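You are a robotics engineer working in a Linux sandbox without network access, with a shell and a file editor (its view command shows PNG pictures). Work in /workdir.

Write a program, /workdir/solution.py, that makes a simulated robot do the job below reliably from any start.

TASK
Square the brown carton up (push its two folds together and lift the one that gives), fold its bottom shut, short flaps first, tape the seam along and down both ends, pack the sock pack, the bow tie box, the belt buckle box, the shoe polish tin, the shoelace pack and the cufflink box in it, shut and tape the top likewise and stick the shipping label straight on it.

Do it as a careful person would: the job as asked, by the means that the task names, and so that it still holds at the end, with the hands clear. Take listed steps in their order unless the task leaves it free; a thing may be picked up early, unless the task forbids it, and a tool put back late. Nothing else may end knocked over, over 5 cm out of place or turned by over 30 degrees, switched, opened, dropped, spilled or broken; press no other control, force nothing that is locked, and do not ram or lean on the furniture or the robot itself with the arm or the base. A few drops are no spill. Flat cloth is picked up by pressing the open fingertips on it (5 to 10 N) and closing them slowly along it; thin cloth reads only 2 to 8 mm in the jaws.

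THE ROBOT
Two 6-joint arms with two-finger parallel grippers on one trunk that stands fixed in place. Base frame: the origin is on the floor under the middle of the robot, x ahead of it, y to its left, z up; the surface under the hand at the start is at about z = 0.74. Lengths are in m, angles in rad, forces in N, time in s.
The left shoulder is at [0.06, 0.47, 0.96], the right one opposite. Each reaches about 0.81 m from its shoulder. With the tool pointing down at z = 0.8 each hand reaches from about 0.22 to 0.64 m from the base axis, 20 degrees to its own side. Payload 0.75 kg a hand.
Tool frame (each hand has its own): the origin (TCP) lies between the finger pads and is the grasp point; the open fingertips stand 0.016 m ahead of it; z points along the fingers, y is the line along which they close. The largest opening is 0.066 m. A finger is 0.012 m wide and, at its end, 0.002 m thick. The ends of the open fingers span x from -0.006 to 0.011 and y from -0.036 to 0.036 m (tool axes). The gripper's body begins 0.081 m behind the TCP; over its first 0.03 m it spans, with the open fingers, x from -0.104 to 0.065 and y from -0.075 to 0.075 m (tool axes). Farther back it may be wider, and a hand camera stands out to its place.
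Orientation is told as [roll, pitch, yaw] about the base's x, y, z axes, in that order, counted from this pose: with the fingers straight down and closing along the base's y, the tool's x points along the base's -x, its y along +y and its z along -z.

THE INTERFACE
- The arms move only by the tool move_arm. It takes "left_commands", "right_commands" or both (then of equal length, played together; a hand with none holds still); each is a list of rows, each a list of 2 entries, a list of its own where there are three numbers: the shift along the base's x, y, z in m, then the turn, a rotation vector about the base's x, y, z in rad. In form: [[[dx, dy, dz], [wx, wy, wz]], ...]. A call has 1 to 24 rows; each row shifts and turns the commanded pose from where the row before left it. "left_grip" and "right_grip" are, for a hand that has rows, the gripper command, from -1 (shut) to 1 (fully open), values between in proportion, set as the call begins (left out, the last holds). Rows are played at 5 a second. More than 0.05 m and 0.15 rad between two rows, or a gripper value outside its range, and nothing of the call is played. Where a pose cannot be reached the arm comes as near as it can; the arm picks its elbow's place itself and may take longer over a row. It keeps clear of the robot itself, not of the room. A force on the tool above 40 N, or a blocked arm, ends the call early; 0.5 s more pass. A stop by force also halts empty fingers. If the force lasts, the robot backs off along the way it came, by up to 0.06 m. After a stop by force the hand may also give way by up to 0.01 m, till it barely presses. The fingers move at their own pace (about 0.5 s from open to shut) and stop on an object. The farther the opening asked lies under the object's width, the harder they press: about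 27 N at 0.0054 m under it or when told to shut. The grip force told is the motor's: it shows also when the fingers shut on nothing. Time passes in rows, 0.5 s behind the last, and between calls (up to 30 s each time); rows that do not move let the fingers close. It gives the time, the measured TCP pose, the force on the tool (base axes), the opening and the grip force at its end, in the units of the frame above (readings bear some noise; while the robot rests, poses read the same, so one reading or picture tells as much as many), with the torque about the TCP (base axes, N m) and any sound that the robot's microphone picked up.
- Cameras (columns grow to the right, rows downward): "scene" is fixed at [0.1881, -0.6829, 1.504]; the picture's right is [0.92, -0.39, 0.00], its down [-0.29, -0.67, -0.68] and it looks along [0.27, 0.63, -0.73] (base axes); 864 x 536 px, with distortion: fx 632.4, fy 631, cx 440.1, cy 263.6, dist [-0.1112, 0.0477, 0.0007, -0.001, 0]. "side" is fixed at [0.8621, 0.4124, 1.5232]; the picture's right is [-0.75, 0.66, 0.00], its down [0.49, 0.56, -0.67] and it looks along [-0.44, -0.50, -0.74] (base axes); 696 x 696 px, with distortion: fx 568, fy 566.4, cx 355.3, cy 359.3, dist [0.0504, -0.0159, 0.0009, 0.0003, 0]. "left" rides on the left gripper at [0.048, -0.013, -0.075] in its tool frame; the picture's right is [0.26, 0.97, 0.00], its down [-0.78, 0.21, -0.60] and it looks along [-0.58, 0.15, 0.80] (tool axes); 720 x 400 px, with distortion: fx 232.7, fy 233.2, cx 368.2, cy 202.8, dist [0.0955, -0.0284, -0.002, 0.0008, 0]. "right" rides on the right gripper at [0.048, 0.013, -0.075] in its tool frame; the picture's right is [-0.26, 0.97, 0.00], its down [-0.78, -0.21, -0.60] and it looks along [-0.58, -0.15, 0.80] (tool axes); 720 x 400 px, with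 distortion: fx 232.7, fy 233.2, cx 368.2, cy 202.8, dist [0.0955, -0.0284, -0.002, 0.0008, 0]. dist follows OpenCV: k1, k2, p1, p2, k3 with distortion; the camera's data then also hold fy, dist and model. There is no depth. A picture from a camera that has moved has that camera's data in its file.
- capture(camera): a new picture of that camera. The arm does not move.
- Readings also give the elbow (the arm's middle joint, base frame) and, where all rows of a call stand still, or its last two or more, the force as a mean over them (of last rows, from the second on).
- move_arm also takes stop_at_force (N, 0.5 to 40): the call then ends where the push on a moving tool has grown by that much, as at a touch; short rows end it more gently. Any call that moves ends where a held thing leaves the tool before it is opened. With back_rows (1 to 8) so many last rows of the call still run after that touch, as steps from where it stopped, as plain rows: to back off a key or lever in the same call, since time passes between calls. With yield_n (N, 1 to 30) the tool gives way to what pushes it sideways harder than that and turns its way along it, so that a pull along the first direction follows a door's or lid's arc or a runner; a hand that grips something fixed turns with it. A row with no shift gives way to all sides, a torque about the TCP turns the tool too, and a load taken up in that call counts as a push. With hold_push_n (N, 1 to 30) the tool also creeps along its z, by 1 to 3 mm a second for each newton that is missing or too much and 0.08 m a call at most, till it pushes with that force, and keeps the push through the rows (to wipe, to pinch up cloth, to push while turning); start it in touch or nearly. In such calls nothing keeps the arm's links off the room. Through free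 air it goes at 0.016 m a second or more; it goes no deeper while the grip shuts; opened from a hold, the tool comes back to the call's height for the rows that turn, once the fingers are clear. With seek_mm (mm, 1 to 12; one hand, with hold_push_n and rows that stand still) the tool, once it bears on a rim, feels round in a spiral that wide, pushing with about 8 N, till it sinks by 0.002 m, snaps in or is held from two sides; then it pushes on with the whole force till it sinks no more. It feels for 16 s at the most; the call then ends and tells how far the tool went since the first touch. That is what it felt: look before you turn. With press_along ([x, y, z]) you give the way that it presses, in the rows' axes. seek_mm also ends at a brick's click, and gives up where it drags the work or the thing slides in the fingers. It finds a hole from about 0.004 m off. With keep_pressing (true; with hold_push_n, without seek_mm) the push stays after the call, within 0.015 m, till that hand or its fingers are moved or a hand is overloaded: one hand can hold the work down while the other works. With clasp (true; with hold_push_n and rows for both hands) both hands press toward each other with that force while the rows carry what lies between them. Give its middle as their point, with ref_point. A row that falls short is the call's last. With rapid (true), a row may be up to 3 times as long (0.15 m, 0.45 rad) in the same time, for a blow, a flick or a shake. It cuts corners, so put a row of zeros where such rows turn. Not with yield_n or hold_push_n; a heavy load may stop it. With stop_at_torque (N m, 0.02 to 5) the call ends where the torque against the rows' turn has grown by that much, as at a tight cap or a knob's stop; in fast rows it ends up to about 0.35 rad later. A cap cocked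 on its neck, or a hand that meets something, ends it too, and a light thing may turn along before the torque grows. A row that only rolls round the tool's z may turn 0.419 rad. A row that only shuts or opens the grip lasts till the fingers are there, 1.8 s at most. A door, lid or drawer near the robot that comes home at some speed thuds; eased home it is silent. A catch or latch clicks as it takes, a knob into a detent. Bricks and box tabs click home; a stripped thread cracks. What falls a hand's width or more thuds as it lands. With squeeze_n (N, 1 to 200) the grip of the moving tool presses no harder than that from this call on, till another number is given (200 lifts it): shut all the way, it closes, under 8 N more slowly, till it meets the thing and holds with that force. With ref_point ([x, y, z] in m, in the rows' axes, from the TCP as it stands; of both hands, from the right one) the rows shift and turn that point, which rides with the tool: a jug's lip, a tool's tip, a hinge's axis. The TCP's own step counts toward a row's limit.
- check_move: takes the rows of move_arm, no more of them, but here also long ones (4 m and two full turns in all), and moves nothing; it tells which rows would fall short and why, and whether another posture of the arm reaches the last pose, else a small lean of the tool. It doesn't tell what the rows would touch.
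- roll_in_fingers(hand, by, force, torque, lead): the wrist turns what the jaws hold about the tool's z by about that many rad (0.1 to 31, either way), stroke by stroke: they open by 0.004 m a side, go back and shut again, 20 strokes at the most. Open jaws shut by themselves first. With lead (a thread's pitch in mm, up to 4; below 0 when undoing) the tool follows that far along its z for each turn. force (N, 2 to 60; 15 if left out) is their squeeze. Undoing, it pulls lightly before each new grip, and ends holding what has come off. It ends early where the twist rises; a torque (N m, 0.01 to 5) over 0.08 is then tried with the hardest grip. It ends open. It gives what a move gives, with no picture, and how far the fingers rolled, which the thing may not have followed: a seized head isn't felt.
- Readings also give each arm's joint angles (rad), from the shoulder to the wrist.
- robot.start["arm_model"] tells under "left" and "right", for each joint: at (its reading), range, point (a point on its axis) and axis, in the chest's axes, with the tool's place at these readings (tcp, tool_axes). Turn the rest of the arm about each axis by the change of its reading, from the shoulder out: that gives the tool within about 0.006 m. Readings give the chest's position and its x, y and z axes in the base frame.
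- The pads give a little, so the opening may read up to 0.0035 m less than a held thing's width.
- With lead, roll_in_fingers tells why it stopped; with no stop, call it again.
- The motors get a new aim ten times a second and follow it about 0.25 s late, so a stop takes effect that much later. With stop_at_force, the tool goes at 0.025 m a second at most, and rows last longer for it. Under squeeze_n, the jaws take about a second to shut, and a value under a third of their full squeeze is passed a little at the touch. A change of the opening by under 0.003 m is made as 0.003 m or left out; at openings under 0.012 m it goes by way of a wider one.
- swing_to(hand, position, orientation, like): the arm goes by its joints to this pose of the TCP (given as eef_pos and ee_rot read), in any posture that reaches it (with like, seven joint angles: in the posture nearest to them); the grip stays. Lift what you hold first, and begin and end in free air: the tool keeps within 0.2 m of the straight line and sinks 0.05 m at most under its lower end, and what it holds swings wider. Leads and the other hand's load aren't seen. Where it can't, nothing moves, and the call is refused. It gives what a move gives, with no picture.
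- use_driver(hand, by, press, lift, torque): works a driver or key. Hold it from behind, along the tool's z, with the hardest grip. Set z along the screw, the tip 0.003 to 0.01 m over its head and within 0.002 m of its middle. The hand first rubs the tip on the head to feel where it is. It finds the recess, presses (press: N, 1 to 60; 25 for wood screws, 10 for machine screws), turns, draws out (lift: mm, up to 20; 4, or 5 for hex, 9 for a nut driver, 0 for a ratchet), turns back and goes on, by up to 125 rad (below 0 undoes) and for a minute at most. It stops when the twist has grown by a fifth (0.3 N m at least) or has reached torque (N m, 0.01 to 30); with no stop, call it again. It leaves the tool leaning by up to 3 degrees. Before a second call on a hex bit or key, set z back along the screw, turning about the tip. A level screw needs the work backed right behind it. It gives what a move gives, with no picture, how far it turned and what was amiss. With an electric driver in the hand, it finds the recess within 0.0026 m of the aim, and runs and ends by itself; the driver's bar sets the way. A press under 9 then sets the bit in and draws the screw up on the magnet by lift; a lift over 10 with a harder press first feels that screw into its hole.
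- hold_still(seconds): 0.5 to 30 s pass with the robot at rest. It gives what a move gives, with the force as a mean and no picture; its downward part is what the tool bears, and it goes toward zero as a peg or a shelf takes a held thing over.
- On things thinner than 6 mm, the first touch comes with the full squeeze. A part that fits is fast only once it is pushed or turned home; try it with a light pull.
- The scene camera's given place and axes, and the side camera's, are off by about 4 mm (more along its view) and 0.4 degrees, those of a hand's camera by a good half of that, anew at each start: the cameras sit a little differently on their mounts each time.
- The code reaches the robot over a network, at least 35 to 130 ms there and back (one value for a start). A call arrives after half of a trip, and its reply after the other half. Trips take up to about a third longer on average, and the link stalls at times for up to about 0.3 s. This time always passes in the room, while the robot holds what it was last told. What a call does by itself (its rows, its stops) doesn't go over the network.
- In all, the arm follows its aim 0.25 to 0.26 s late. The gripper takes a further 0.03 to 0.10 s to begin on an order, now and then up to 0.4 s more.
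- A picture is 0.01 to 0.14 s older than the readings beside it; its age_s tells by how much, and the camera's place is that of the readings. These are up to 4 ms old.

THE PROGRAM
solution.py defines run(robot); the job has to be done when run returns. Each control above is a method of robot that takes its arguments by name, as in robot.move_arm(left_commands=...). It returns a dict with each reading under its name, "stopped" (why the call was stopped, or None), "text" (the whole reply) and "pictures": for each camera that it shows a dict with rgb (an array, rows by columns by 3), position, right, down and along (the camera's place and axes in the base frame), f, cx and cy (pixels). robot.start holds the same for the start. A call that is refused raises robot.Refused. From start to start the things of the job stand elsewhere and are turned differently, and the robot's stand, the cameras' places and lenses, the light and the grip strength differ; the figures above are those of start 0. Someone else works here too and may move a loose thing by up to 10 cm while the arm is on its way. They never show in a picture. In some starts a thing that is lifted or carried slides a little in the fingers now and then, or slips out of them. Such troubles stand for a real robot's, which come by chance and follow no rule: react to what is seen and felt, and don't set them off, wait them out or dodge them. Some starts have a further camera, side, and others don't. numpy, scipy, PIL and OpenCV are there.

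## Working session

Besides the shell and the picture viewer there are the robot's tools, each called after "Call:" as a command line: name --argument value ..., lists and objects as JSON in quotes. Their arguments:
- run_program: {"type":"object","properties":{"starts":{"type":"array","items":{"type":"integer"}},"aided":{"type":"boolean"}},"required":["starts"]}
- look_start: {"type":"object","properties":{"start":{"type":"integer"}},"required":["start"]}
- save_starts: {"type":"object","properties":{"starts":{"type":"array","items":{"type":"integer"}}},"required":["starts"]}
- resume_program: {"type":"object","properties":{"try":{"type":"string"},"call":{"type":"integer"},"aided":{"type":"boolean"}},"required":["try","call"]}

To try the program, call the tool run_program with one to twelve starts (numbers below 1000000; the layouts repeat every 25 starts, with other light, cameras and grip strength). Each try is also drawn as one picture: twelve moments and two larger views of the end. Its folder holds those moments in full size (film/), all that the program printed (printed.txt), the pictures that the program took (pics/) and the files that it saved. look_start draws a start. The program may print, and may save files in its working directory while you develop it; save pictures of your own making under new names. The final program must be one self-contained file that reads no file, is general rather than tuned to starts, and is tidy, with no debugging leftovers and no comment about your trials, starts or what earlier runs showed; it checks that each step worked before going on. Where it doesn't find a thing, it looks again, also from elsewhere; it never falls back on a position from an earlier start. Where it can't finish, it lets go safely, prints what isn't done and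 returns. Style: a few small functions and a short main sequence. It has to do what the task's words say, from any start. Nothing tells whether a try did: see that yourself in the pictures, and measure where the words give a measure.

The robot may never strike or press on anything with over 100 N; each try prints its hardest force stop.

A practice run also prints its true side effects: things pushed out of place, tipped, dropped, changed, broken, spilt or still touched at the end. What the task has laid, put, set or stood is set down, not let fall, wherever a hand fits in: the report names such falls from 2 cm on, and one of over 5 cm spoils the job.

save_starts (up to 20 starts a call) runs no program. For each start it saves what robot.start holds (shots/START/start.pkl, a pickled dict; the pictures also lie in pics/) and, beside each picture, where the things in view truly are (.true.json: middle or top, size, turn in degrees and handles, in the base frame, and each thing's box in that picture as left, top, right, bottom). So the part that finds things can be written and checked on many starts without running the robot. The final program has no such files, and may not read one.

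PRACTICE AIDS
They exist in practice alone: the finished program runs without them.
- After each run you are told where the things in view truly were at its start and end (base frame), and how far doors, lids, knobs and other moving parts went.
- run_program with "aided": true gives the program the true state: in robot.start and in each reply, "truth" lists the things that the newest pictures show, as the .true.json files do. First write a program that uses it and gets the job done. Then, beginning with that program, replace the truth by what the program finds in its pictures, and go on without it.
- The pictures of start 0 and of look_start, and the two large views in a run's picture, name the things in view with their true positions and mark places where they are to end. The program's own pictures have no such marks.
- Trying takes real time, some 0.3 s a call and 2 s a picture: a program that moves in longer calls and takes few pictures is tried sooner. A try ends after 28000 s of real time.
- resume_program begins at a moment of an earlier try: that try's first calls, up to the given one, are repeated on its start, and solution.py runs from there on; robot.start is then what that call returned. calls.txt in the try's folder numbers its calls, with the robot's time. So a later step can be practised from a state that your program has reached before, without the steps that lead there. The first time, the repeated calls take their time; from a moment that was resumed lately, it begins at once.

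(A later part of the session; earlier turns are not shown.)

```bash
cd /workdir && cat src/a_geometry* src/b_arm* src/c_plan*
```

```text
"""Set up a folding carton, tape its bottom, pack it, tape its top and label it.

Poses are pairs (position, axes) in the base frame, solids are triples (middle, axes, half sizes), and a place is
x, y and a heading on the table. Both arms and the cameras are first calibrated on the flat carton's outline.
"""
import contextlib
import copy
import cv2
import numpy as np
from scipy import ndimage
from scipy.optimize import least_squares, minimize
from scipy.spatial.transform import Rotation
SECTION='Geometry'
X,Y,Z=np.eye(3); NO_PUSH=np.zeros(3); DOWN=np.diag([-1.,1,-1]); TABLE=0.74; rad=np.radians
class Trouble(Exception):
    """Something that keeps a step from being done."""
class Unreachable(Trouble):
    """A pose or a way that an arm cannot take."""
def rx(a): c,s=np.cos(a),np.sin(a); return np.array([[1,0,0],[0,c,-s],[0,s,c]])
def ry(a): c,s=np.cos(a),np.sin(a); return np.array([[c,0,s],[0,1,0],[-s,0,c]])
def rz(a): c,s=np.cos(a),np.sin(a); return np.array([[c,-s,0],[s,c,0],[0,0,1]])
def rv(vector): return Rotation.from_rotvec(vector).as_matrix()
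def turn_of(M): return Rotation.from_matrix(M).as_rotvec()
def norm(v): return np.linalg.norm(v,axis=-1)
def unit(v): return np.asarray(v,float)/norm(v)
def ramp(x,zero,one): return np.clip((x-zero)/(one-zero),0,1)
def wrap(angle,period=2*np.pi): return (angle+period/2)%period-period/2
def spot(place,height=0): return np.array([place[0],place[1],TABLE+height])
def tool(z,y):
    """Axes with the given z and a y as near as may be to the given one."""
    z=unit(z); y=unit(y-z*np.dot(y,z)); return np.column_stack([np.cross(y,z),y,z])
def up(pose,height): return pose[0]+Z*height,pose[1]
def block(low,high): return np.add(low,high)/2,np.eye(3),np.subtract(high,low)/2
def corners(solid): return solid[0]+CORNERS*solid[2]@solid[1].T
def stack(solids): return tuple(np.array(part) for part in zip(*solids))
def gaps(spheres,stacked):
    """Distance of each sphere (x, y, z, radius) from each of the stacked solids."""
    middles,axes,halves=stacked; out=np.abs(np.einsum('sbi,bij->sbj',spheres[:,None,:3]-middles,axes))-halves
    return norm(np.maximum(out,0))+np.minimum(out.max(2),0)-spheres[:,3:]
def apart(spheres,others): return (norm(spheres[:,None,:3]-others[:,:3])-spheres[:,3:]-others[:,3]).min()
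def footing(solid,others):
    """Distance of a solid's footprint from some upright solids."""
    grid=np.array([[x,y,0] for x in np.linspace(-1,1,5) for y in np.linspace(-1,1,5)]); points=spot(solid[0],0.003)+grid*solid[2]@solid[1].T
    return gaps(np.column_stack([points,np.zeros(len(points))]),stack(others)).min()
SECTION='The arms'
SIDE={'left':-1,'right':1}; UPPER_ARM=np.array([0.05955,0,0.3]); FOREARM=0.3; WRIST=0.1997; FLANGE=np.array([[0,0,1.],[0,1,0],[-1,0,0]])
LOW=np.array([-3.054,-1.815,0.035,-3.054,-1.833,-3.054]); HIGH=np.array([3.054,1.222,3.107,3.054,2.199,3.054])
PARK=np.array([-1.3,-0.6,2.35,0,0.7,0])
NOTE='How far each joint trails its aim through friction (rad) and gives under load (rad per N m).'
FRICTION=np.array([5.,13,10,5,3,7])*0.001; GIVE=np.array([12.5,6,4,13,7,20])*0.001; MOST_BIAS=GIVE*[5,6,4,1.5,2,0.5]
def shoulder(hand): return np.array([0.06,-0.47*SIDE[hand],0.96])
def chain(hand,q):
    """The tool's pose, and a point on each joint's axis with that axis."""
    side=SIDE[hand]; base=shoulder(hand); A=rz(side*q[0]); B=A@ry(q[1]); C=B@ry(q[2]-np.pi/2); D=C@rx(side*q[3]); E=D@ry(q[4]); F=E@rx(side*q[5])
    elbow=base+B@UPPER_ARM; wrist=elbow+C[:,0]*FOREARM; axes=[side*A[:,2],A[:,1],B[:,1],side*C[:,0],D[:,1],side*E[:,0]]
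    return wrist+F[:,0]*WRIST,F@FLANGE,np.array([base,base,elbow,wrist,wrist,wrist]),np.array(axes)
def inverse(hand,p,M,near):
    """The joints for a tool pose, with the wrist flipped the way that is nearer to `near`."""
    side=SIDE[hand]; wrist=p-M[:,2]*WRIST-shoulder(hand); upper=norm(UPPER_ARM); far=np.clip(norm(wrist),0.01,upper+FOREARM-0.0001)
    crook=np.arctan2(UPPER_ARM[0],UPPER_ARM[2]); inner=np.arccos(np.clip((upper**2+far**2-FOREARM**2)/(2*upper*far),-1,1))
    yaw=np.arctan2(wrist[1],wrist[0]); lift=np.arctan2(norm(wrist[:2]),wrist[2])-inner-crook
    elbow=np.pi-np.arccos((upper**2+FOREARM**2-far**2)/(2*upper*FOREARM))+crook
    W=(rz(yaw)@ry(lift+elbow-np.pi/2)).T@M@FLANGE.T; bend=np.arccos(np.clip(W[0,0],-1,1))
    both=[np.array([side*yaw,lift,elbow,side*np.arctan2(k*W[1,0],-k*W[2,0]),k*bend,side*np.arctan2(k*W[0,1],k*W[0,2])]) for k in (1,-1)]
    return min(both,key=lambda q:np.abs(q-near).sum())
def told_pose(reply,hand): return np.array(reply[hand+'_eef_pos']),Rotation.from_euler('xyz',reply[hand+'_ee_rot']).as_matrix()@DOWN
class Arm:
    """One soft arm: where it is meant to be (q), how it is off (errors), and what it holds and pushes with."""
    def __init__(s,name,reply):
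        s.name=name; s.errors=np.zeros(18); s.grip=1; s.halt(reply); s.let_go()
    def read(s,reply): return inverse(s.name,*told_pose(reply,s.name),np.delete(reply[s.name+'_joint angles'],2))
    def halt(s,reply):
        """Take up from wherever the arm has been stopped."""
        s.q=s.read(reply); s.sent=told_pose(reply,s.name); s.in_step=False; s.way=np.zeros(6); s.pushed=NO_PUSH; s.relax()
    def relax(s): s.push=NO_PUSH; s.give=np.zeros(3); s.bias=np.zeros(6)
    def let_go(s): s.held=np.zeros((0,4)); s.lever=np.zeros(3); s.load=np.zeros(3),0; s.widest=1
    def pose(s,q=None,errors=None):
        """The tool's true pose; the errors are the joints' offsets and the shoulder's shift and turn."""
        errors=s.errors if errors is None else errors; p,M=chain(s.name,(s.q if q is None else q)+errors[:6])[:2]; base=shoulder(s.name); B=rv(errors[9:12])
        return base+B@(p-base)+errors[6:9],B@M
    def solve(s,pose,near):
        base=shoulder(s.name); B=rv(s.errors[9:12]).T
        q=inverse(s.name,base+B@(pose[0]-s.errors[6:9]-base),B@pose[1],near+s.errors[:6])-s.errors[:6]
        if (q<LOW+0.03).any() or (q>HIGH-0.03).any() or q[2]<0.5: raise Unreachable(f'the {s.name} hand cannot reach {pose[0].round(2)}')
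        return q
    def follow(s,pose,last):
        """Joints for a pose close by; where the wrist is straight they give up a little of its turn."""
        try:
            q=s.solve(pose,last)
            if np.abs(q-last).max()<0.3: return q
        except Unreachable:
            if abs(last[4])>0.3: raise
        q=last
        for _ in range(7):
            p,M=s.pose(q); points,axes=chain(s.name,q+s.errors[:6])[2:]; miss=pose[0]-p; twist=turn_of(pose[1]@M.T)
            J=np.vstack([np.cross(axes,p-points).T*1000,axes.T*60,np.eye(6)*3])
            q=np.clip(q+np.linalg.lstsq(J,np.r_[miss*1000,twist*60,(last-q)*3],rcond=None)[0],LOW+0.03,HIGH-0.03)
        if norm(miss)>0.002 or norm(twist)>0.06: raise Unreachable(f'the {s.name} hand cannot pass {pose[0].round(2)}')
        return q
    def track(s,poses,step=0.03,q=None):
        """Joints along straight lines through the poses."""
        q=s.q if q is None else q; path=[]
        for (p,M),goal in zip([s.pose(q)]+poses,poses):
            shift=goal[0]-p; turn=turn_of(goal[1]@M.T); n=int(max(norm(shift)/step,norm(turn)/0.1))+1
            for k in range(1,n+1): q=s.follow((p+shift*k/n,rv(turn*k/n)@M),q); path.append(q)
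        return path
    def can_track(s,poses):
        try: return bool(s.track(poses))
        except Unreachable: return False
    def sweep(s,goal): return list(np.linspace(s.q,goal,int(np.abs(goal-s.q).max()/0.1)+2)[1:])
    def aim(s,q,part=1):
        """The pose to command so that the arm comes to q in spite of friction, weight and its push."""
        s.way=np.clip(s.way+(q-s.q)/0.002,-1,1); s.q=q; p,M,points,axes=chain(s.name,q); force=s.pushed*(1-part)+s.push*part
        if part==1: s.pushed=s.push
        def torque(at,force): return np.cross(axes,p+M@at-points)@force
        lead=torque(-0.1*Z,Z)*[0,0.055,0,0.16,0.12,0]+GIVE*(torque(s.load[0],Z*s.load[1])+torque(s.lever,force))
        return chain(s.name,np.clip(q+FRICTION*s.way+s.bias+lead,LOW+0.005,HIGH-0.005))[:2]
class Rig:
    """The robot with both its arms. Moves take each hand's way under that hand's name."""
    def __init__(s,robot):
        s.robot=robot; s.reply=robot.start; s.arms={hand:Arm(hand,s.reply) for hand in SIDE}; s.left,s.right=s.arms.values(); s.scene_errors=np.zeros(6); s.heard=''
        s.greys={name:table_grey(s.reply['pictures'][name]['rgb']) for name in ('scene',*SIDE)}
    def call(s,name,**arguments):
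        s.reply=getattr(s.robot,name)(**arguments); s.heard+=s.reply['text'].partition('heard:')[2].partition('\n')[0]
        if 'left the tool' in s.reply['text']: s.left.halt(s.reply); s.right.halt(s.reply)
        return s.reply
    def other(s,arm): return s.left if arm is s.right else s.right
    def at(s,arm): return arm.pose(arm.read(s.reply))
    def width(s,arm): return s.reply[arm.name+'_width']
    def wait(s,seconds): s.call('hold_still',seconds=seconds)
    def play(s,**paths):
        """Go through lists of joints; tells whether nothing stopped the arms."""
        n=max(map(len,paths.values())); rows={hand:[] for hand in paths}
        for k in range(n):
            steps={}
            for hand,path in paths.items():
                arm=s.arms[hand]; p,M=arm.aim(path[min(k,len(path)-1)],(k+1)/n); steps[hand]=np.array([p-arm.sent[0],turn_of(M@arm.sent[1].T)]); arm.sent=p,M
            parts=int(max((norm(step)/[0.049,0.148]).max() for step in steps.values()))+1
            for hand,step in steps.items(): rows[hand]+=[(step/parts).tolist()]*parts
        for k in range(0,len(rows[hand]),24):
            reply=s.call('move_arm',**{hand+'_commands':rows[hand][k:k+24] for hand in paths},**{hand+'_grip':s.arms[hand].grip for hand in paths})
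            if reply['stopped'] or 'out of reach' in reply['text']:
                for hand in paths: s.arms[hand].halt(reply)
                return False
        return True
    def grip(s,arm,grip):
        """Move the fingers and return their opening."""
        arm.grip=grip; s.play(**{arm.name:[arm.q]*5}); return s.width(arm)
    def go(s,step=0.015,**ways):
        """Go straight to a pose, or through a list of poses."""
        return s.play(**{hand:s.arms[hand].track(way if isinstance(way,list) else [way],step) for hand,way in ways.items()})
    def settle(s,*arms,within=0.002):
        """Make up for what the resting arms are off."""
        for _ in range(3):
            todo={}
            for arm in arms:
                lag=arm.q-arm.read(s.reply); (p,M),(p_now,M_now)=arm.pose(),s.at(arm); big=np.abs(lag)>0.0015
                if norm(p-p_now)>within or norm(turn_of(M@M_now.T))>5*within:
                    arm.bias+=np.clip(lag,-0.03,0.03)*big; arm.way=np.where(big&(arm.way*lag<0),0.7*np.sign(lag),arm.way); todo[arm.name]=[arm.q]
            if not todo or not s.play(**todo): return
    def servo(s,**ways):
        """Go through lists of steps (pose, push, normal), a call each, making up for what the soft joints have lagged.
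        Where a normal is given the hand keeps its push along it and finds its own place.
        Tells whether all went through, with no stop and no jaws pried open."""
        for steps in zip(*ways.values()):
            steps={s.arms[hand]:step for hand,step in zip(ways,steps)}
            for arm,step in steps.items(): arm.push=step[1]
            if not s.go(0.012,**{arm.name:(step[0][0]+arm.give,step[0][1]) for arm,step in steps.items()}): return False
            for arm,((p,M),_,*normals) in steps.items():
                p_now,M_now=s.at(arm)
                for normal in normals:
                    arm.give=np.clip(arm.give+normal*(normal@(p_now-p-arm.give+(M_now-M)@arm.lever)),-0.02,0.02); arm.q=arm.follow((p+arm.give,M),arm.q)
                lag=arm.q-arm.read(s.reply); arm.bias=np.clip(arm.bias+0.7*lag*(np.abs(lag)>0.0015),-MOST_BIAS,MOST_BIAS)
                if s.width(arm)>arm.widest: return False
        return True
    def steer(s,**ways):
        """Servo through poses in free air."""
        return s.servo(**{hand:[(pose,NO_PUSH) for pose in way] for hand,way in ways.items()})
    def swing(s,arm,q):
        """Let the robot itself take an arm to these joints, which also brings the commanded pose back in step."""
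        before=arm.q; p,M=arm.aim(q); angles=Rotation.from_matrix(M@DOWN.T).as_euler('xyz')
        try: reply=s.call('swing_to',hand=arm.name,position=p.tolist(),orientation=angles.tolist(),like=np.insert(q,2,0).tolist())
        except s.robot.Refused: arm.q=before; return s.play(**{arm.name:arm.sweep(q)})
        arm.sent=p,M; arm.in_step=True
        if reply['stopped']: arm.halt(reply)
        return arm.in_step
    def slew(s,arm,goal):
        """Straight move of the joints; rows cannot pass a straight wrist, so that stretch is swung."""
        path=arm.sweep(goal); least=0.12 if min(arm.q[4],goal[4])>0.12 else 0.3
        while path:
            bent=[abs(q[4])>least for q in path]
            if bent[0] and abs(arm.q[4])>least and arm.in_step: n=(bent+[False]).index(False); fine=s.play(**{arm.name:path[:n]})
            else: n=min((bent+[True]).index(True)+1,len(path),10); fine=s.swing(arm,path[n-1])
            if not fine: return False
            if np.abs(arm.read(s.reply)-arm.q).max()>0.5 and abs(arm.q[4])>0.12: arm.halt(s.reply); return False
            path=path[n:]
        return True
    def shoot(s,name): return View(s,name,s.robot.capture(camera=name)['pictures'][name])
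SECTION='Ways through free air'
NOTE='Spheres (x, y, z, radius) that cover a finger and the rest of the hand, in tool axes.'
FINGER=np.array([[.002,.002,.012,.005],[.001,.005,-.002,.010],[0,.008,-.02,.016],[.012,.011,-.043,.016],[-.012,.011,-.043,.016],[0,.01,-.065,.021]])
PALM=np.array([[0,y,-.086,.023] for y in (-.058,-.03,0,.03,.058)]+[[0,0,-.115,.04],[0,.03,-.115,.028],[0,-.03,-.115,.028],[0,0,-.16,.035],[0,0,-.2,.042],[-.094,0,-.112,.033],[-.055,0,-.125,.02],[.055,0,-.08,.016],[.04,0,-.095,.016]])
FINGERTIPS=np.array([[x,y,0.016] for x in (-0.004,0.007) for y in (-0.002,0.002)]); TIP=FINGERTIPS.mean(0)
NOTE="The layer of things on the table and what stands behind it; the robot's deck and the axes of its shoulders."
ROOM=[block([-1,-2,0],[2,2,.82]),block([.69,-2,0],[2,2,1.06])]
TRUNK=stack([block([-.5,-.62,0],[.16,.62,.83])]+[block(shoulder(hand)-Z*0.13,shoulder(hand)) for hand in SIDE])
WRISTS=np.array([[0,0,1.5,*wrist] for wrist in [(0,1,0),(0,-1,0),(2,-1,-2),(2,1,-2),(-2,1,2),(-2,-1,2),(3,1,0),(-3,1,0),(2,1,2),(-2,1,-2)]])
def poke(point,normal,M):
    """Pose in which the shut fingertips, turned as M, touch a point of a face."""
    return point-M@TIP-normal*((FINGERTIPS-TIP)@M.T@normal).min(),M
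def attitude(spin,across,along):
    """Axes of a hand that points down, spun by some degrees and slanted by two slopes."""
    return tool([across,along,-1],rz(rad(spin))@Y)
def raised(arm,pose,height):
    """A pose above the given one, leant towards the shoulder if the arm needs that."""
    axis=unit(np.cross(pose[0]-shoulder(arm.name),Z))
    for lean in np.arange(0,0.7,0.1):
        p,M=pose[0]+Z*height,rv(axis*lean)@pose[1]
        if norm(p-M[:,2]*WRIST-shoulder(arm.name))<0.58: break
    return p,M
def lift_off(rig,arm):
    """Take a hand that is not parked straight up from whatever it touches."""
    arm.relax(); way=[rig.at(arm),raised(arm,rig.at(arm),0.05)]
    if not np.allclose(arm.q,PARK) and arm.can_track(way): rig.go(**{arm.name:way})
def body(arm,q,grip=None):
    """Spheres that cover the arm, its hand and what the hand holds."""
    p,M,points,_=chain(arm.name,q+arm.errors[:6]); finger=FINGER+[0,0.0165*((arm.grip if grip is None else grip)+1),0,0]
    hand=np.vstack([finger,finger*[1,-1,1,1],PALM,arm.held]); links=np.vstack([np.linspace(points[2],points[3],7)[:-1],np.linspace(points[2],points[0],7)[1:4]])
    return np.vstack([np.column_stack([p+hand[:,:3]@M.T,hand[:,3]]),np.column_stack([links,np.full(len(links),0.042)])])
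def own_room(spheres):
    """How much farther a body keeps from the trunk than the robot insists on, and its hand from its own upper arm."""
    return min((gaps(spheres[:-3],TRUNK)-[0.012,0.118,0.118]).min(),apart(spheres[:-9],spheres[-3:]))
def room_for(arm,pose,stacked,grip):
    """How far the arm keeps from the solids at a pose, less a little if its elbow or wrist is nearly straight."""
    for near in WRISTS[:3]:
        try: q=arm.solve(pose,near)
        except Unreachable: continue
        spheres=body(arm,q,grip); return min(gaps(spheres,stacked).min(),2*own_room(spheres),0.012)-0.01*ramp(q[2],0.9,0.5)-0.01*ramp(abs(q[4]),0.5,0.1)
    return -1
def join(start,goal,clear,chance):
    """Grow a random tree of clear joint moves from either end until the two meet."""
    trees=[[[start]],[[goal]]]; low=LOW+[1.6,.7,.55,.05,2.2 if min(start[4],goal[4])>0 else .05,.05]
    for k in range(1500):
        q=start+(goal-start)*chance.random()+chance.normal([0,-.25,0,0,0,0],np.array([.3,.35,.3,.5,.5,.5])*(1+k/300)); q=np.clip(q,low,HIGH-[1,.05,.3,.05,.05,.05])
        near=min(trees[k%2],key=lambda way:np.abs(way[-1]-q).sum()); q=near[-1]+(q-near[-1])*min(1,chance.uniform(0.15,1.5)/np.abs(q-near[-1]).max())
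        if clear(near[-1],q):
            trees[k%2].append(near+[q]); far=min(trees[1-k%2],key=lambda way:np.abs(way[-1]-q).sum())
            if clear(q,far[-1]): return (near+[q]+far[::-1])[::1-2*(k%2)]
def shorten(way,clear):
    """Cut the corners of a way, wherever that leaves it clear."""
    for _ in range(2):
        rest=[q for a,b in zip(way,way[1:]) for q in ((a+b)/2,b)]; way=way[:1]
        while rest:
            k=next(k for k in reversed(range(len(rest))) if k==0 or clear(way[-1],rest[k])); way.append(rest[k]); rest=rest[k+1:]
    return way
def route(arm,goal,other,solids):
    """Corners of a joint path to the goal that keeps clear of the solids and of the other arm; a load goes the lowest of several."""
    stacked=stack(ROOM+solids); them=body(other,other.q)
    def room(q):
        mine=body(arm,q); return np.r_[gaps(mine,stacked).min(0),apart(mine,them)-0.015,own_room(mine)+0.015]
    ends=[(q,room(q)) for q in (arm.q,goal)]
    def free(q): return (room(q)>=np.min([np.minimum(0.025,there-0.004+0.03*np.abs(q-end).max()) for end,there in ends],0)).all()
    def clear(a,b):
        n=int(np.abs((b-a)*[1,1,1,.5,.6,.35]).max()/0.035)+1
        return all(free(a+(b-a)*k/n) for k in sorted(range(1,n+1),key=lambda k:-(k&-k)))
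    if clear(arm.q,goal): return [goal]
    chance=np.random.default_rng(0); ways=[shorten(way,clear) for way in (join(arm.q,goal,clear,chance) for _ in range(4 if len(arm.held) else 1)) if way]
    if not ways: raise Unreachable('there is no free way for the arm')
    return min(ways,key=lambda way:max(arm.pose(q)[0][2] for a,b in zip(way,way[1:]) for q in np.linspace(a,b,5)))[1:]
def posture(arm,poses,fits=lambda path:True):
    """Joints for the first of the poses from which all of them can be followed."""
    seen=[]; paths=[]; trouble=Unreachable(f'the {arm.name} arm has no fit posture')
    for near in WRISTS:
        try:
            q=arm.solve(poses[0],near)
            if not any(np.allclose(q,other) for other in seen): seen.append(q); paths.append(np.array([q]+arm.track(poses[1:],q=q)))
        except Unreachable as why: trouble=why
    paths=[path for path in paths if fits(path) and min(own_room(body(arm,q,0)) for q in path)>-0.002]
    if not paths: raise trouble
    return min(paths,key=lambda path:np.abs(np.diff(path,axis=0)).sum()+0.3*np.abs(path[0]-arm.q).sum()+0.5*np.abs(path[:,3]).max())[0]
def travel(rig,arm,goal,solids,grip=None):
    """Bring an arm through free air to some joints, or to the start of a list of poses."""
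    q=posture(arm,goal) if isinstance(goal,list) else goal; arm.relax()
    if grip is not None and grip!=arm.grip: rig.grip(arm,grip)
    for _ in range(4):
        if np.allclose(arm.q,q) or all(rig.slew(arm,corner) for corner in route(arm,q,rig.other(arm),solids)): return
    raise Unreachable(f'the {arm.name} arm is held up on its way')
```

```bash
cd /workdir && cat src/e_things* src/f_survey*
```

```text
SECTION='The things of the job'
LONG=0.24; SHORT=0.17; TALL=0.106; FLAP=0.085; BOARD=0.0035; FLAT=rad(2.2)
class Carton:
    """The carton, lying on a long wall or upright. Its place is that of the middle of its walls; its flaps are those at the
    end to be worked on, in degrees inward, and at the other end they stand straight until that end is sealed."""
    def __init__(s,place,upright=False,sealed=False,corner=np.pi/2):
        s.place=np.array(place,float); s.upright=upright; s.sealed=sealed; s.corner=corner; s.flaps=np.zeros(4)
    def rim(s): return TALL+(BOARD if s.sealed else FLAP+0.001)
    def at(s,point,M=np.eye(3)):
        """A pose given from the middle of the upper rim, with x across the seam and y along it."""
        K=rz(s.place[2]); return spot(s.place,s.rim())+K@point,K@M
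    def state(s): return np.r_[s.place,s.corner,rad(s.flaps)]
    def boards(s,state=None):
        """The four walls and the eight flaps as solids."""
        state=s.state() if state is None else state; K=rz(state[2])@ry(s.upright*np.pi/2); across=np.array([0,-np.cos(state[3]),np.sin(state[3])])*SHORT/2
        middle=spot(state,s.rim()-TALL/2 if s.upright else BOARD+across[2]); folds=[-across-Y*LONG/2,-across+Y*LONG/2,across+Y*LONG/2,across-Y*LONG/2]; boards=[]
        for k in range(4):
            a,b=folds[k],folds[(k+1)%4]; along=unit(b-a); inward=np.cross(X,along); wall=(a+b-inward*BOARD)/2; half=TALL/2-k%2*0.004
            boards.append((wall,X,along,[half,norm(b-a)/2,BOARD/2]))
            for end,angle in ((-1,state[4+k]),(1,s.sealed*np.pi/2)):
                out=end*X*np.cos(angle)+inward*np.sin(angle); boards.append((wall+end*half*X+out*FLAP/2,out,along,[FLAP/2,norm(b-a)/2-0.002-k%2*0.001,BOARD/2]))
        return [(middle+K@centre,K@np.column_stack([x,y,np.cross(x,y)]),np.array(half)) for centre,x,y,half in boards]
    def find(s,views,corner_range,flap_range,least=0.5):
        """Take the carton's state from the views and tell how much card that explains, or 0 if too small a share of its outline fits.
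        The ranges tell by how many degrees its folds may have changed."""
        def parts(x): return [(CARD,list(map(corners,s.boards(np.r_[x,s.state()[len(x):]]))))]
        n=4 if corner_range>10 else 3
        guesses=[s.state()[:n]]+[np.r_[*s.place[:2],heading,s.corner][:n] for heading in s.place[2]+rad([-40,-20,20,40])]
        guesses+=[np.r_[xy,guess[2:]] for guess in guesses for view in views for xy in view.blobs(CARD,s.boards()[3][0][2]-TABLE,0.012,0.3)]
        for view in views: view.ignore([])
        kept=np.r_[match(views,parts,guesses,[0.015,0.015,0.1,0.2][:n],1)[0],s.state()[n:]]; state=kept.copy()
        for k in range(4,8):
            changes=np.arange(-1,1.1,0.25)*rad(flap_range); scores=[agreement(views,parts(state+np.eye(8)[k]*change))[0]-300*abs(change) for change in changes]
            state[k]+=changes[np.argmax(scores)]
        sigma=np.r_[0.02,0.02,0.1,rad([min(corner_range,8)]+[min(flap_range,8)]*4)]; fits=[fit_outline(x,sigma,lambda x:(s.boards(x),views),(20,12,7,4,3)) for x in [kept,state][:1+(kept!=state).any()]]
        state,share=fits[-1] if fits[-1][1]>fits[0][1]+0.03 else fits[0]
        if share<least: return 0
        s.place,s.corner,s.flaps=state[:3],state[3],np.degrees(state[4:]); return max(agreement(views,parts(state))[0],1)
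class Thing:
    """Something that lies on the table and is known by the paints of its parts."""
    place=None; level=0
    def frame(s,place=None):
        place=s.place if place is None else place; return spot(place,s.level),rz(place[2])
    def at(s,place,level=0):
        """The thing as it would be at another place, on the table or on something that high."""
        other=copy.copy(s); other.place=place; other.level=level; return other
    def top(s): return spot(s.place,s.level+s.patch[1])
    def solids(s):
        p,K=s.frame(); return [(p+K@middle,K,half) for middle,_,half in s.blocks]
    def painted(s,place):
        p,K=s.frame(place); return [(paint,[p+points@K.T],weight) for paint,points,weight in s.parts]
    def fit(s,views,allowed):
        """The place that fits the views best, among the allowed ones, and how well."""
        paint,height,least,most=s.patch; height+=s.level; spots={tuple((xy/0.02).round()):xy for view in views for xy in view.blobs(paint,height,least,most) if allowed(xy)}
        spots=sorted(spots.values(),key=lambda xy:-agreement(views,[(paint,[drum(spot(xy,height),0.016,0)])])[0])[:4]
        guesses=[(*xy,heading) for xy in spots for heading in s.headings]+([] if s.place is None else [s.place])
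        if not guesses: return None,0
        place,_=match(views,s.painted,guesses,[0.005,0.005,0.1]); return match(views,s.painted,[place]+[(*place[:2],heading) for heading in s.headings],[0.003,0.003,0.1])
    def find(s,views,others,edge,reach=np.inf):
        """Take the thing's place from the views, if they show it beyond the table's edge and within reach of where it was."""
        def allowed(xy): return edge+0.005<xy[0]<0.72 and (s.place is None or norm(xy-s.place[:2])<reach)
        for view in views: view.ignore(others)
        place,share=s.fit(views,allowed); found=share>0.3 and allowed(place[:2])
        if found: s.place=place
        return found
class Gun(Thing):
    """The tape gun. Its place is that of its roll, with x along the handle to the front; `roller` is from there."""
    name='tape gun'; home=None; patch=BLUE,0.053,0.001,0.008; headings=np.arange(0,6.2,0.26); roller=np.array([0.103,-0.059,0.029])
    handle=corners(block([-0.192,-0.036,0.013],[-0.062,-0.014,0.045])); roll=drum(Z*0.029,0.0535,0.024); hub=drum(Z*0.053,0.037,0.001)
    parts=[(BLUE,handle,1),(ORANGE,roll,1),(ORANGE,hub,-1),(BLUE,hub,1)]
    blocks=[block([-x,-y,0],[x,y,0.056]) for x,y in ((0.054,0.022),(0.04,0.04),(0.022,0.054))]+[block([-0.195,-0.04,0],[-0.04,-0.01,0.047]),block([0.03,-0.072,0],[0.115,-0.03,0.058])]
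class Label(Thing):
    """The label on its feeder. Its place is that of its middle, with x pointing away from its free end."""
    name='label'; skew=None; size=np.array([0.114,0.076]); height=0.075; patch=WHITE,height,0.002,0.012; headings=np.arange(0,6.2,0.35)
    blocks=[block([-0.034,-0.059,0],[0.086,0.059,height]),block([*-size/2,height-0.001],[*size/2,height+0.001])]
    parts=[(DARK,corners(blocks[0]),1),(DARK,corners(blocks[1]),-1),(LIGHT,corners(blocks[1]),1)]
class Good(Thing):
    """One of the things to pack, with the stack (row) that it goes on and how far the hand tilts to get it there."""
    def __init__(s,name,paint,size,row,tilt):
        s.name=name; s.paint=paint; s.row=row; s.tilt=rad(tilt); s.round='tin' in name; s.lay(size)
    def lay(s,size):
        """Take the thing to lie with this length, width and height."""
        s.size=np.array(size); s.blocks=[(Z*size[2]/2,np.eye(3),s.size/2)]; s.patch=s.paint,size[2],size[0]*size[1]/8,0.012
        hull=drum(Z*size[2]/2,size[0]/2,size[2]/2) if s.round else corners(s.blocks[0])
        s.parts=[(s.paint,hull[1::2]*([0.75,0.52,1] if size[1]>size[2] else [0.6,0.2,1]) if s.paint==PRINT else hull,1)]
        s.headings=[0] if s.round else np.arange(0,3.1,0.26)
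    def fit(s,views,allowed):
        place,share=super().fit(views,allowed); return s.by_outline(views,place) if s.paint==PRINT and share>0.2 else place,share
    def by_outline(s,views,place):
        """The place close by at which the top is brighter than what shows beside it, along most of its outline."""
        rim=np.array([np.roll([side,along],axis) for axis in (0,1) for side in (-1,1) for along in np.linspace(-0.85,0.85,8)])
        places=place+np.mgrid[-0.012:0.013:0.002,-0.012:0.013:0.002,0:3.14:0.06].reshape(3,-1).T; turned=np.exp(1j*places[:,2:]); score=0
        def ring(out):
            xy=places[:,:2]@[[1],[1j]]+turned*((rim*s.size[:2]/2+out*np.trunc(rim))@[1,1j]); return np.column_stack([xy.real.ravel(),xy.imag.ravel(),np.full(xy.size,TABLE+s.level+s.size[2])])
        rings=ring(-0.0015),ring(0.0015)
        for view in sorted(views,key=lambda view:agreement([view],s.painted(place)))[-4:]:
            inside,outside=(view.sample(np.log(view.colour()[:,:,1]),points) for points in rings); score+=ramp(inside-outside,0,0.06).reshape(len(places),-1).sum(1)
        return places[np.argmax(score)]
    def has_tipped(s,width):
        """Whether the jaws have found it as wide as it should be high; if so, it is taken to lie on its side from now on."""
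        tipped=abs(width-s.size[2])<0.004 and not s.round
        if tipped: s.lay(s.size[[0,2,1]])
        return tipped
def shopping_list():
    """The goods in the order in which they build two low stacks."""
    return [Good('bow tie box',(0,10,0.3,0.9,0.15,9),[0.085,0.048,0.026],-1,15),Good('sock pack',(186,12,0.22,0.9,0.15,9),[0.085,0.05,0.038],1,14),
            Good('shoelace pack',(47,6,0.42,1.1,0.3,9),[0.075,0.034,0.02],-1,11),Good('belt buckle box',PRINT,[0.056,0.05,0.024],1,8),
            Good('cufflink box',(225,8,0.28,0.9,0.15,9),[0.05,0.044,0.03],-1,6),Good('shoe polish tin',(135,22,0.18,0.9,0.1,9),[0.053,0.053,0.022],1,5)]
SECTION='Finding one\'s bearings'
ARM_SIGMA=np.array([.015,.015,.015,.05,.05,.04]+[.008]*6+[.002]*3+[.004]*3); SCENE_SIGMA=np.array([.005]*3+[.006]*3)
ALL_ROUND=[(0.10,0,0.33,0),(0.12,0.1,0.28,1.3),(0.22,0.12,0.24,0.3),(0.26,0,0.22,0),(0.22,-0.12,0.24,-0.3),(0.12,-0.1,0.28,-1.3),(0,0,0.27,-2.2)]
SPYING=[(0.04,0.06,0.32,0),(0.06,-0.06,0.32,1.2)]
GRID=np.moveaxis(np.mgrid[0.2:0.699:0.005,-0.7:0.699:0.005,TABLE+0.002:TABLE+0.1:0.02],0,-1)
class Job:
    """The robot and what it knows about the table."""
    def __init__(s,robot):
        s.rig=Rig(robot); s.box=None; s.gun=None; s.label=None; s.goods=[]; s.packed=[]; s.carried=None; s.clutter=[]
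    def around(s,*but):
        """Everything on the table as solids, but for some things."""
        things=[thing for thing in (s.gun,s.label,*s.goods) if thing and thing.place is not None and thing not in but]
        return s.clutter+[solid for thing in things for solid in thing.solids()]+(s.box.boards() if s.box and s.box not in but else [])
    def large(s,but):
        """The solids that may hide a thing or be taken for it."""
        return s.box.boards()+[solid for thing in (s.gun,s.label) if thing.place is not None and thing is not but for solid in thing.solids()]
    def look_at_box(s,corner_range=4,flap_range=10,hands=SIDE,or_else=()):
        """Find the carton again, if need be from more sides, as it is thought to be or else in one of some other states."""
        target=spot(s.box.place,s.box.rim()*0.7 if s.box.upright else 0.08*np.sin(s.box.corner)); views=[]; boxes=[s.box,*or_else]
        for stands,least in (([(0.27,0.12,0.25,0),(0.27,-0.12,0.25,0)],0.5),([(0.18,0,0.33,0),(0.35,0,0.2,0)],0.33)):
            for hand in hands: views+=look(s.rig,s.rig.arms[hand],target,stands,s.around()); s.park(s.rig.arms[hand])
            views.append(s.rig.shoot('scene')); scores=[box.find(views,corner_range,flap_range,least) for box in boxes]
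            if any(scores): s.box=boxes[np.argmax(scores)]; return
            corner_range*=3; flap_range*=2
        raise Trouble('the carton does not look as it should')
    def box_moved(s):
        """Whether the carton, seen from where the hands are, has been moved since it was last looked at; notes its new place."""
        box=copy.deepcopy(s.box); views=[s.rig.shoot(name) for name in ('scene',*SIDE)]
        moved=(box.find(views,0.1,0.1) or box.find(views[:1],0.1,0.1)) and norm((box.place-s.box.place)*[1,1,0.15])>0.014
        if moved: s.box.place=box.place
        return moved
    def check_box(s):
        if s.box_moved(): raise Trouble('the carton has been moved')
    def look_for(s,thing,arm,from_above=False):
        """Find a thing again from where the hand is, and failing that from further places; tells how far it has moved."""
        before=thing.place; views=look(s.rig,arm,thing.top(),SPYING,s.around()) if from_above else [s.rig.shoot(arm.name)]; views.append(s.rig.shoot('scene'))
        for k,shift in enumerate(((0,0),(0,0.15),(0,-0.15),(-0.1,0),(0.1,0),(0,0.3),(0,-0.3),(0,0))):
            if thing.find(views,s.large(thing),s.edge,0.14 if k<2 else 1): return norm(thing.place[:2]-before[:2])
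            views+=look(s.rig,arm,spot(before[:2]+shift),SPYING,s.around())
        raise Trouble(f'the {thing.name} is lost')
    def park(s,*arms):
        for arm in arms or s.rig.arms.values(): travel(s.rig,arm,PARK,s.around())
def find_flat(views):
    """The flat carton's rough place."""
    def parts(x): return [(CARD,[corners((spot(x,0.005),rz(x[2]),[TALL/2+FLAP,(LONG+SHORT)/2,0.001]))])]
    guesses=[(*xy,heading) for view in views for xy in view.blobs(CARD,0,0.02,0.2) for heading in rad([-60,-30,0,30,60,90])]
    place,share=match(views,parts,guesses,[0.02,0.02,0.1])
    if share<0.5: return None
    return Carton([*place[:2],wrap(place[2],np.pi)],corner=FLAT)
def calibrate(rig,box,views):
    """Find the errors of both arms and of the cameras, and the flat carton's place, from its outline in all the views."""
    share_of={'left':slice(3,21),'right':slice(21,39),'scene':slice(39,45)}
    def model(x): return box.boards(np.r_[x[:3],FLAT,np.zeros(4)]),[view.correct(x[share_of[view.name]]) for view in views]
    x,share=fit_outline(np.r_[box.place,np.zeros(42)],np.r_[0.02,0.02,0.05,ARM_SIGMA,ARM_SIGMA,SCENE_SIGMA],model,(35,20,8,4,3))
    if share>0.6: box.place=x[:3]; rig.left.errors,rig.right.errors,rig.scene_errors=(x[part] for part in share_of.values())
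    return share>0.6
def get_bearings(job):
    rig=job.rig; views=[rig.shoot(name) for name in ('scene',*SIDE)]; job.park()
    for attempt in range(3):
        views+=[rig.shoot('scene')]; box=find_flat(views); middle=spot(box.place if box else (0.45,0.15-0.3*attempt)); views=[]
        for arm in (rig.right,rig.left): views+=look(rig,arm,middle,ALL_ROUND,[]); job.park(arm)
        views+=[rig.shoot('scene')]
        if box and calibrate(rig,box,views): job.box=box; return views
    raise Trouble('the flat carton was not found')
def look_over(job):
    rig=job.rig; views=[]
    for arm,targets in ((rig.right,[(0.5,-0.55)]),(rig.left,[(0.38,0),(0.58,0.05),(0.58,0.25),(0.38,0.2),(0.38,0.4),(0.58,0.45)])):
        for target in targets: views+=look(rig,arm,spot(target),SPYING,job.around())
        job.park(arm)
    return views
def survey(job):
    views=get_bearings(job); views+=look_over(job); take_stock(job,views)
def take_stock(job,views):
    heights=carve(views); job.edge=GRID[np.argmax((heights[:,40:-40]==0).mean(1)>0.3),0,0,0]; job.gun,job.label,job.goods=Gun(),Label(),shopping_list()
    for thing in (job.gun,job.label,*job.goods):
        if not thing.find(views,job.large(thing),job.edge): raise Trouble(f'the {thing.name} was not found')
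    map_clutter(job,heights)
def carve(views):
    """For each spot of the grid, the height up to which no two views show the bare table through it."""
    points=GRID.reshape(-1,3); votes=0
    for view in views:
        _,saturation,value=view.hsv(); votes+=view.sees(points)&(view.sample(((saturation<0.13)&(value>0.6)).astype(np.float32),points)>0.9)
    return 0.02*np.cumprod(votes.reshape(GRID.shape[:3])<2,axis=2).sum(2)
def map_clutter(job,heights):
    """Whatever else stands on the table, as blocks."""
    floor=GRID[:,:,0].reshape(-1,3); job.clutter=[]; heights[GRID[:,:,0,0]<job.edge+0.01]=0
    spheres=np.column_stack([floor,np.full(len(floor),0.014)])
    for middle,M,half in job.around(): heights[gaps(spheres,stack([(spot(middle),M,half)])).reshape(heights.shape)<0]=0
    tiles=(heights*ndimage.binary_opening(heights>0,np.ones((2,2)))).reshape(50,2,140,2).max((1,3))
    while tiles.any():
        i,j=np.argwhere(tiles)[0]; height=tiles[i,j]; wide=np.argmin(np.append(tiles[i,j:]==height,False)); deep=np.argmin(np.append((tiles[i:,j:j+wide]==height).all(1),False))
        low=np.array([0.1975+0.01*i,-0.7025+0.01*j,TABLE]); job.clutter.append(block(low,low+[0.01*deep,0.01*wide,height])); tiles[i:i+deep,j:j+wide]=0
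```

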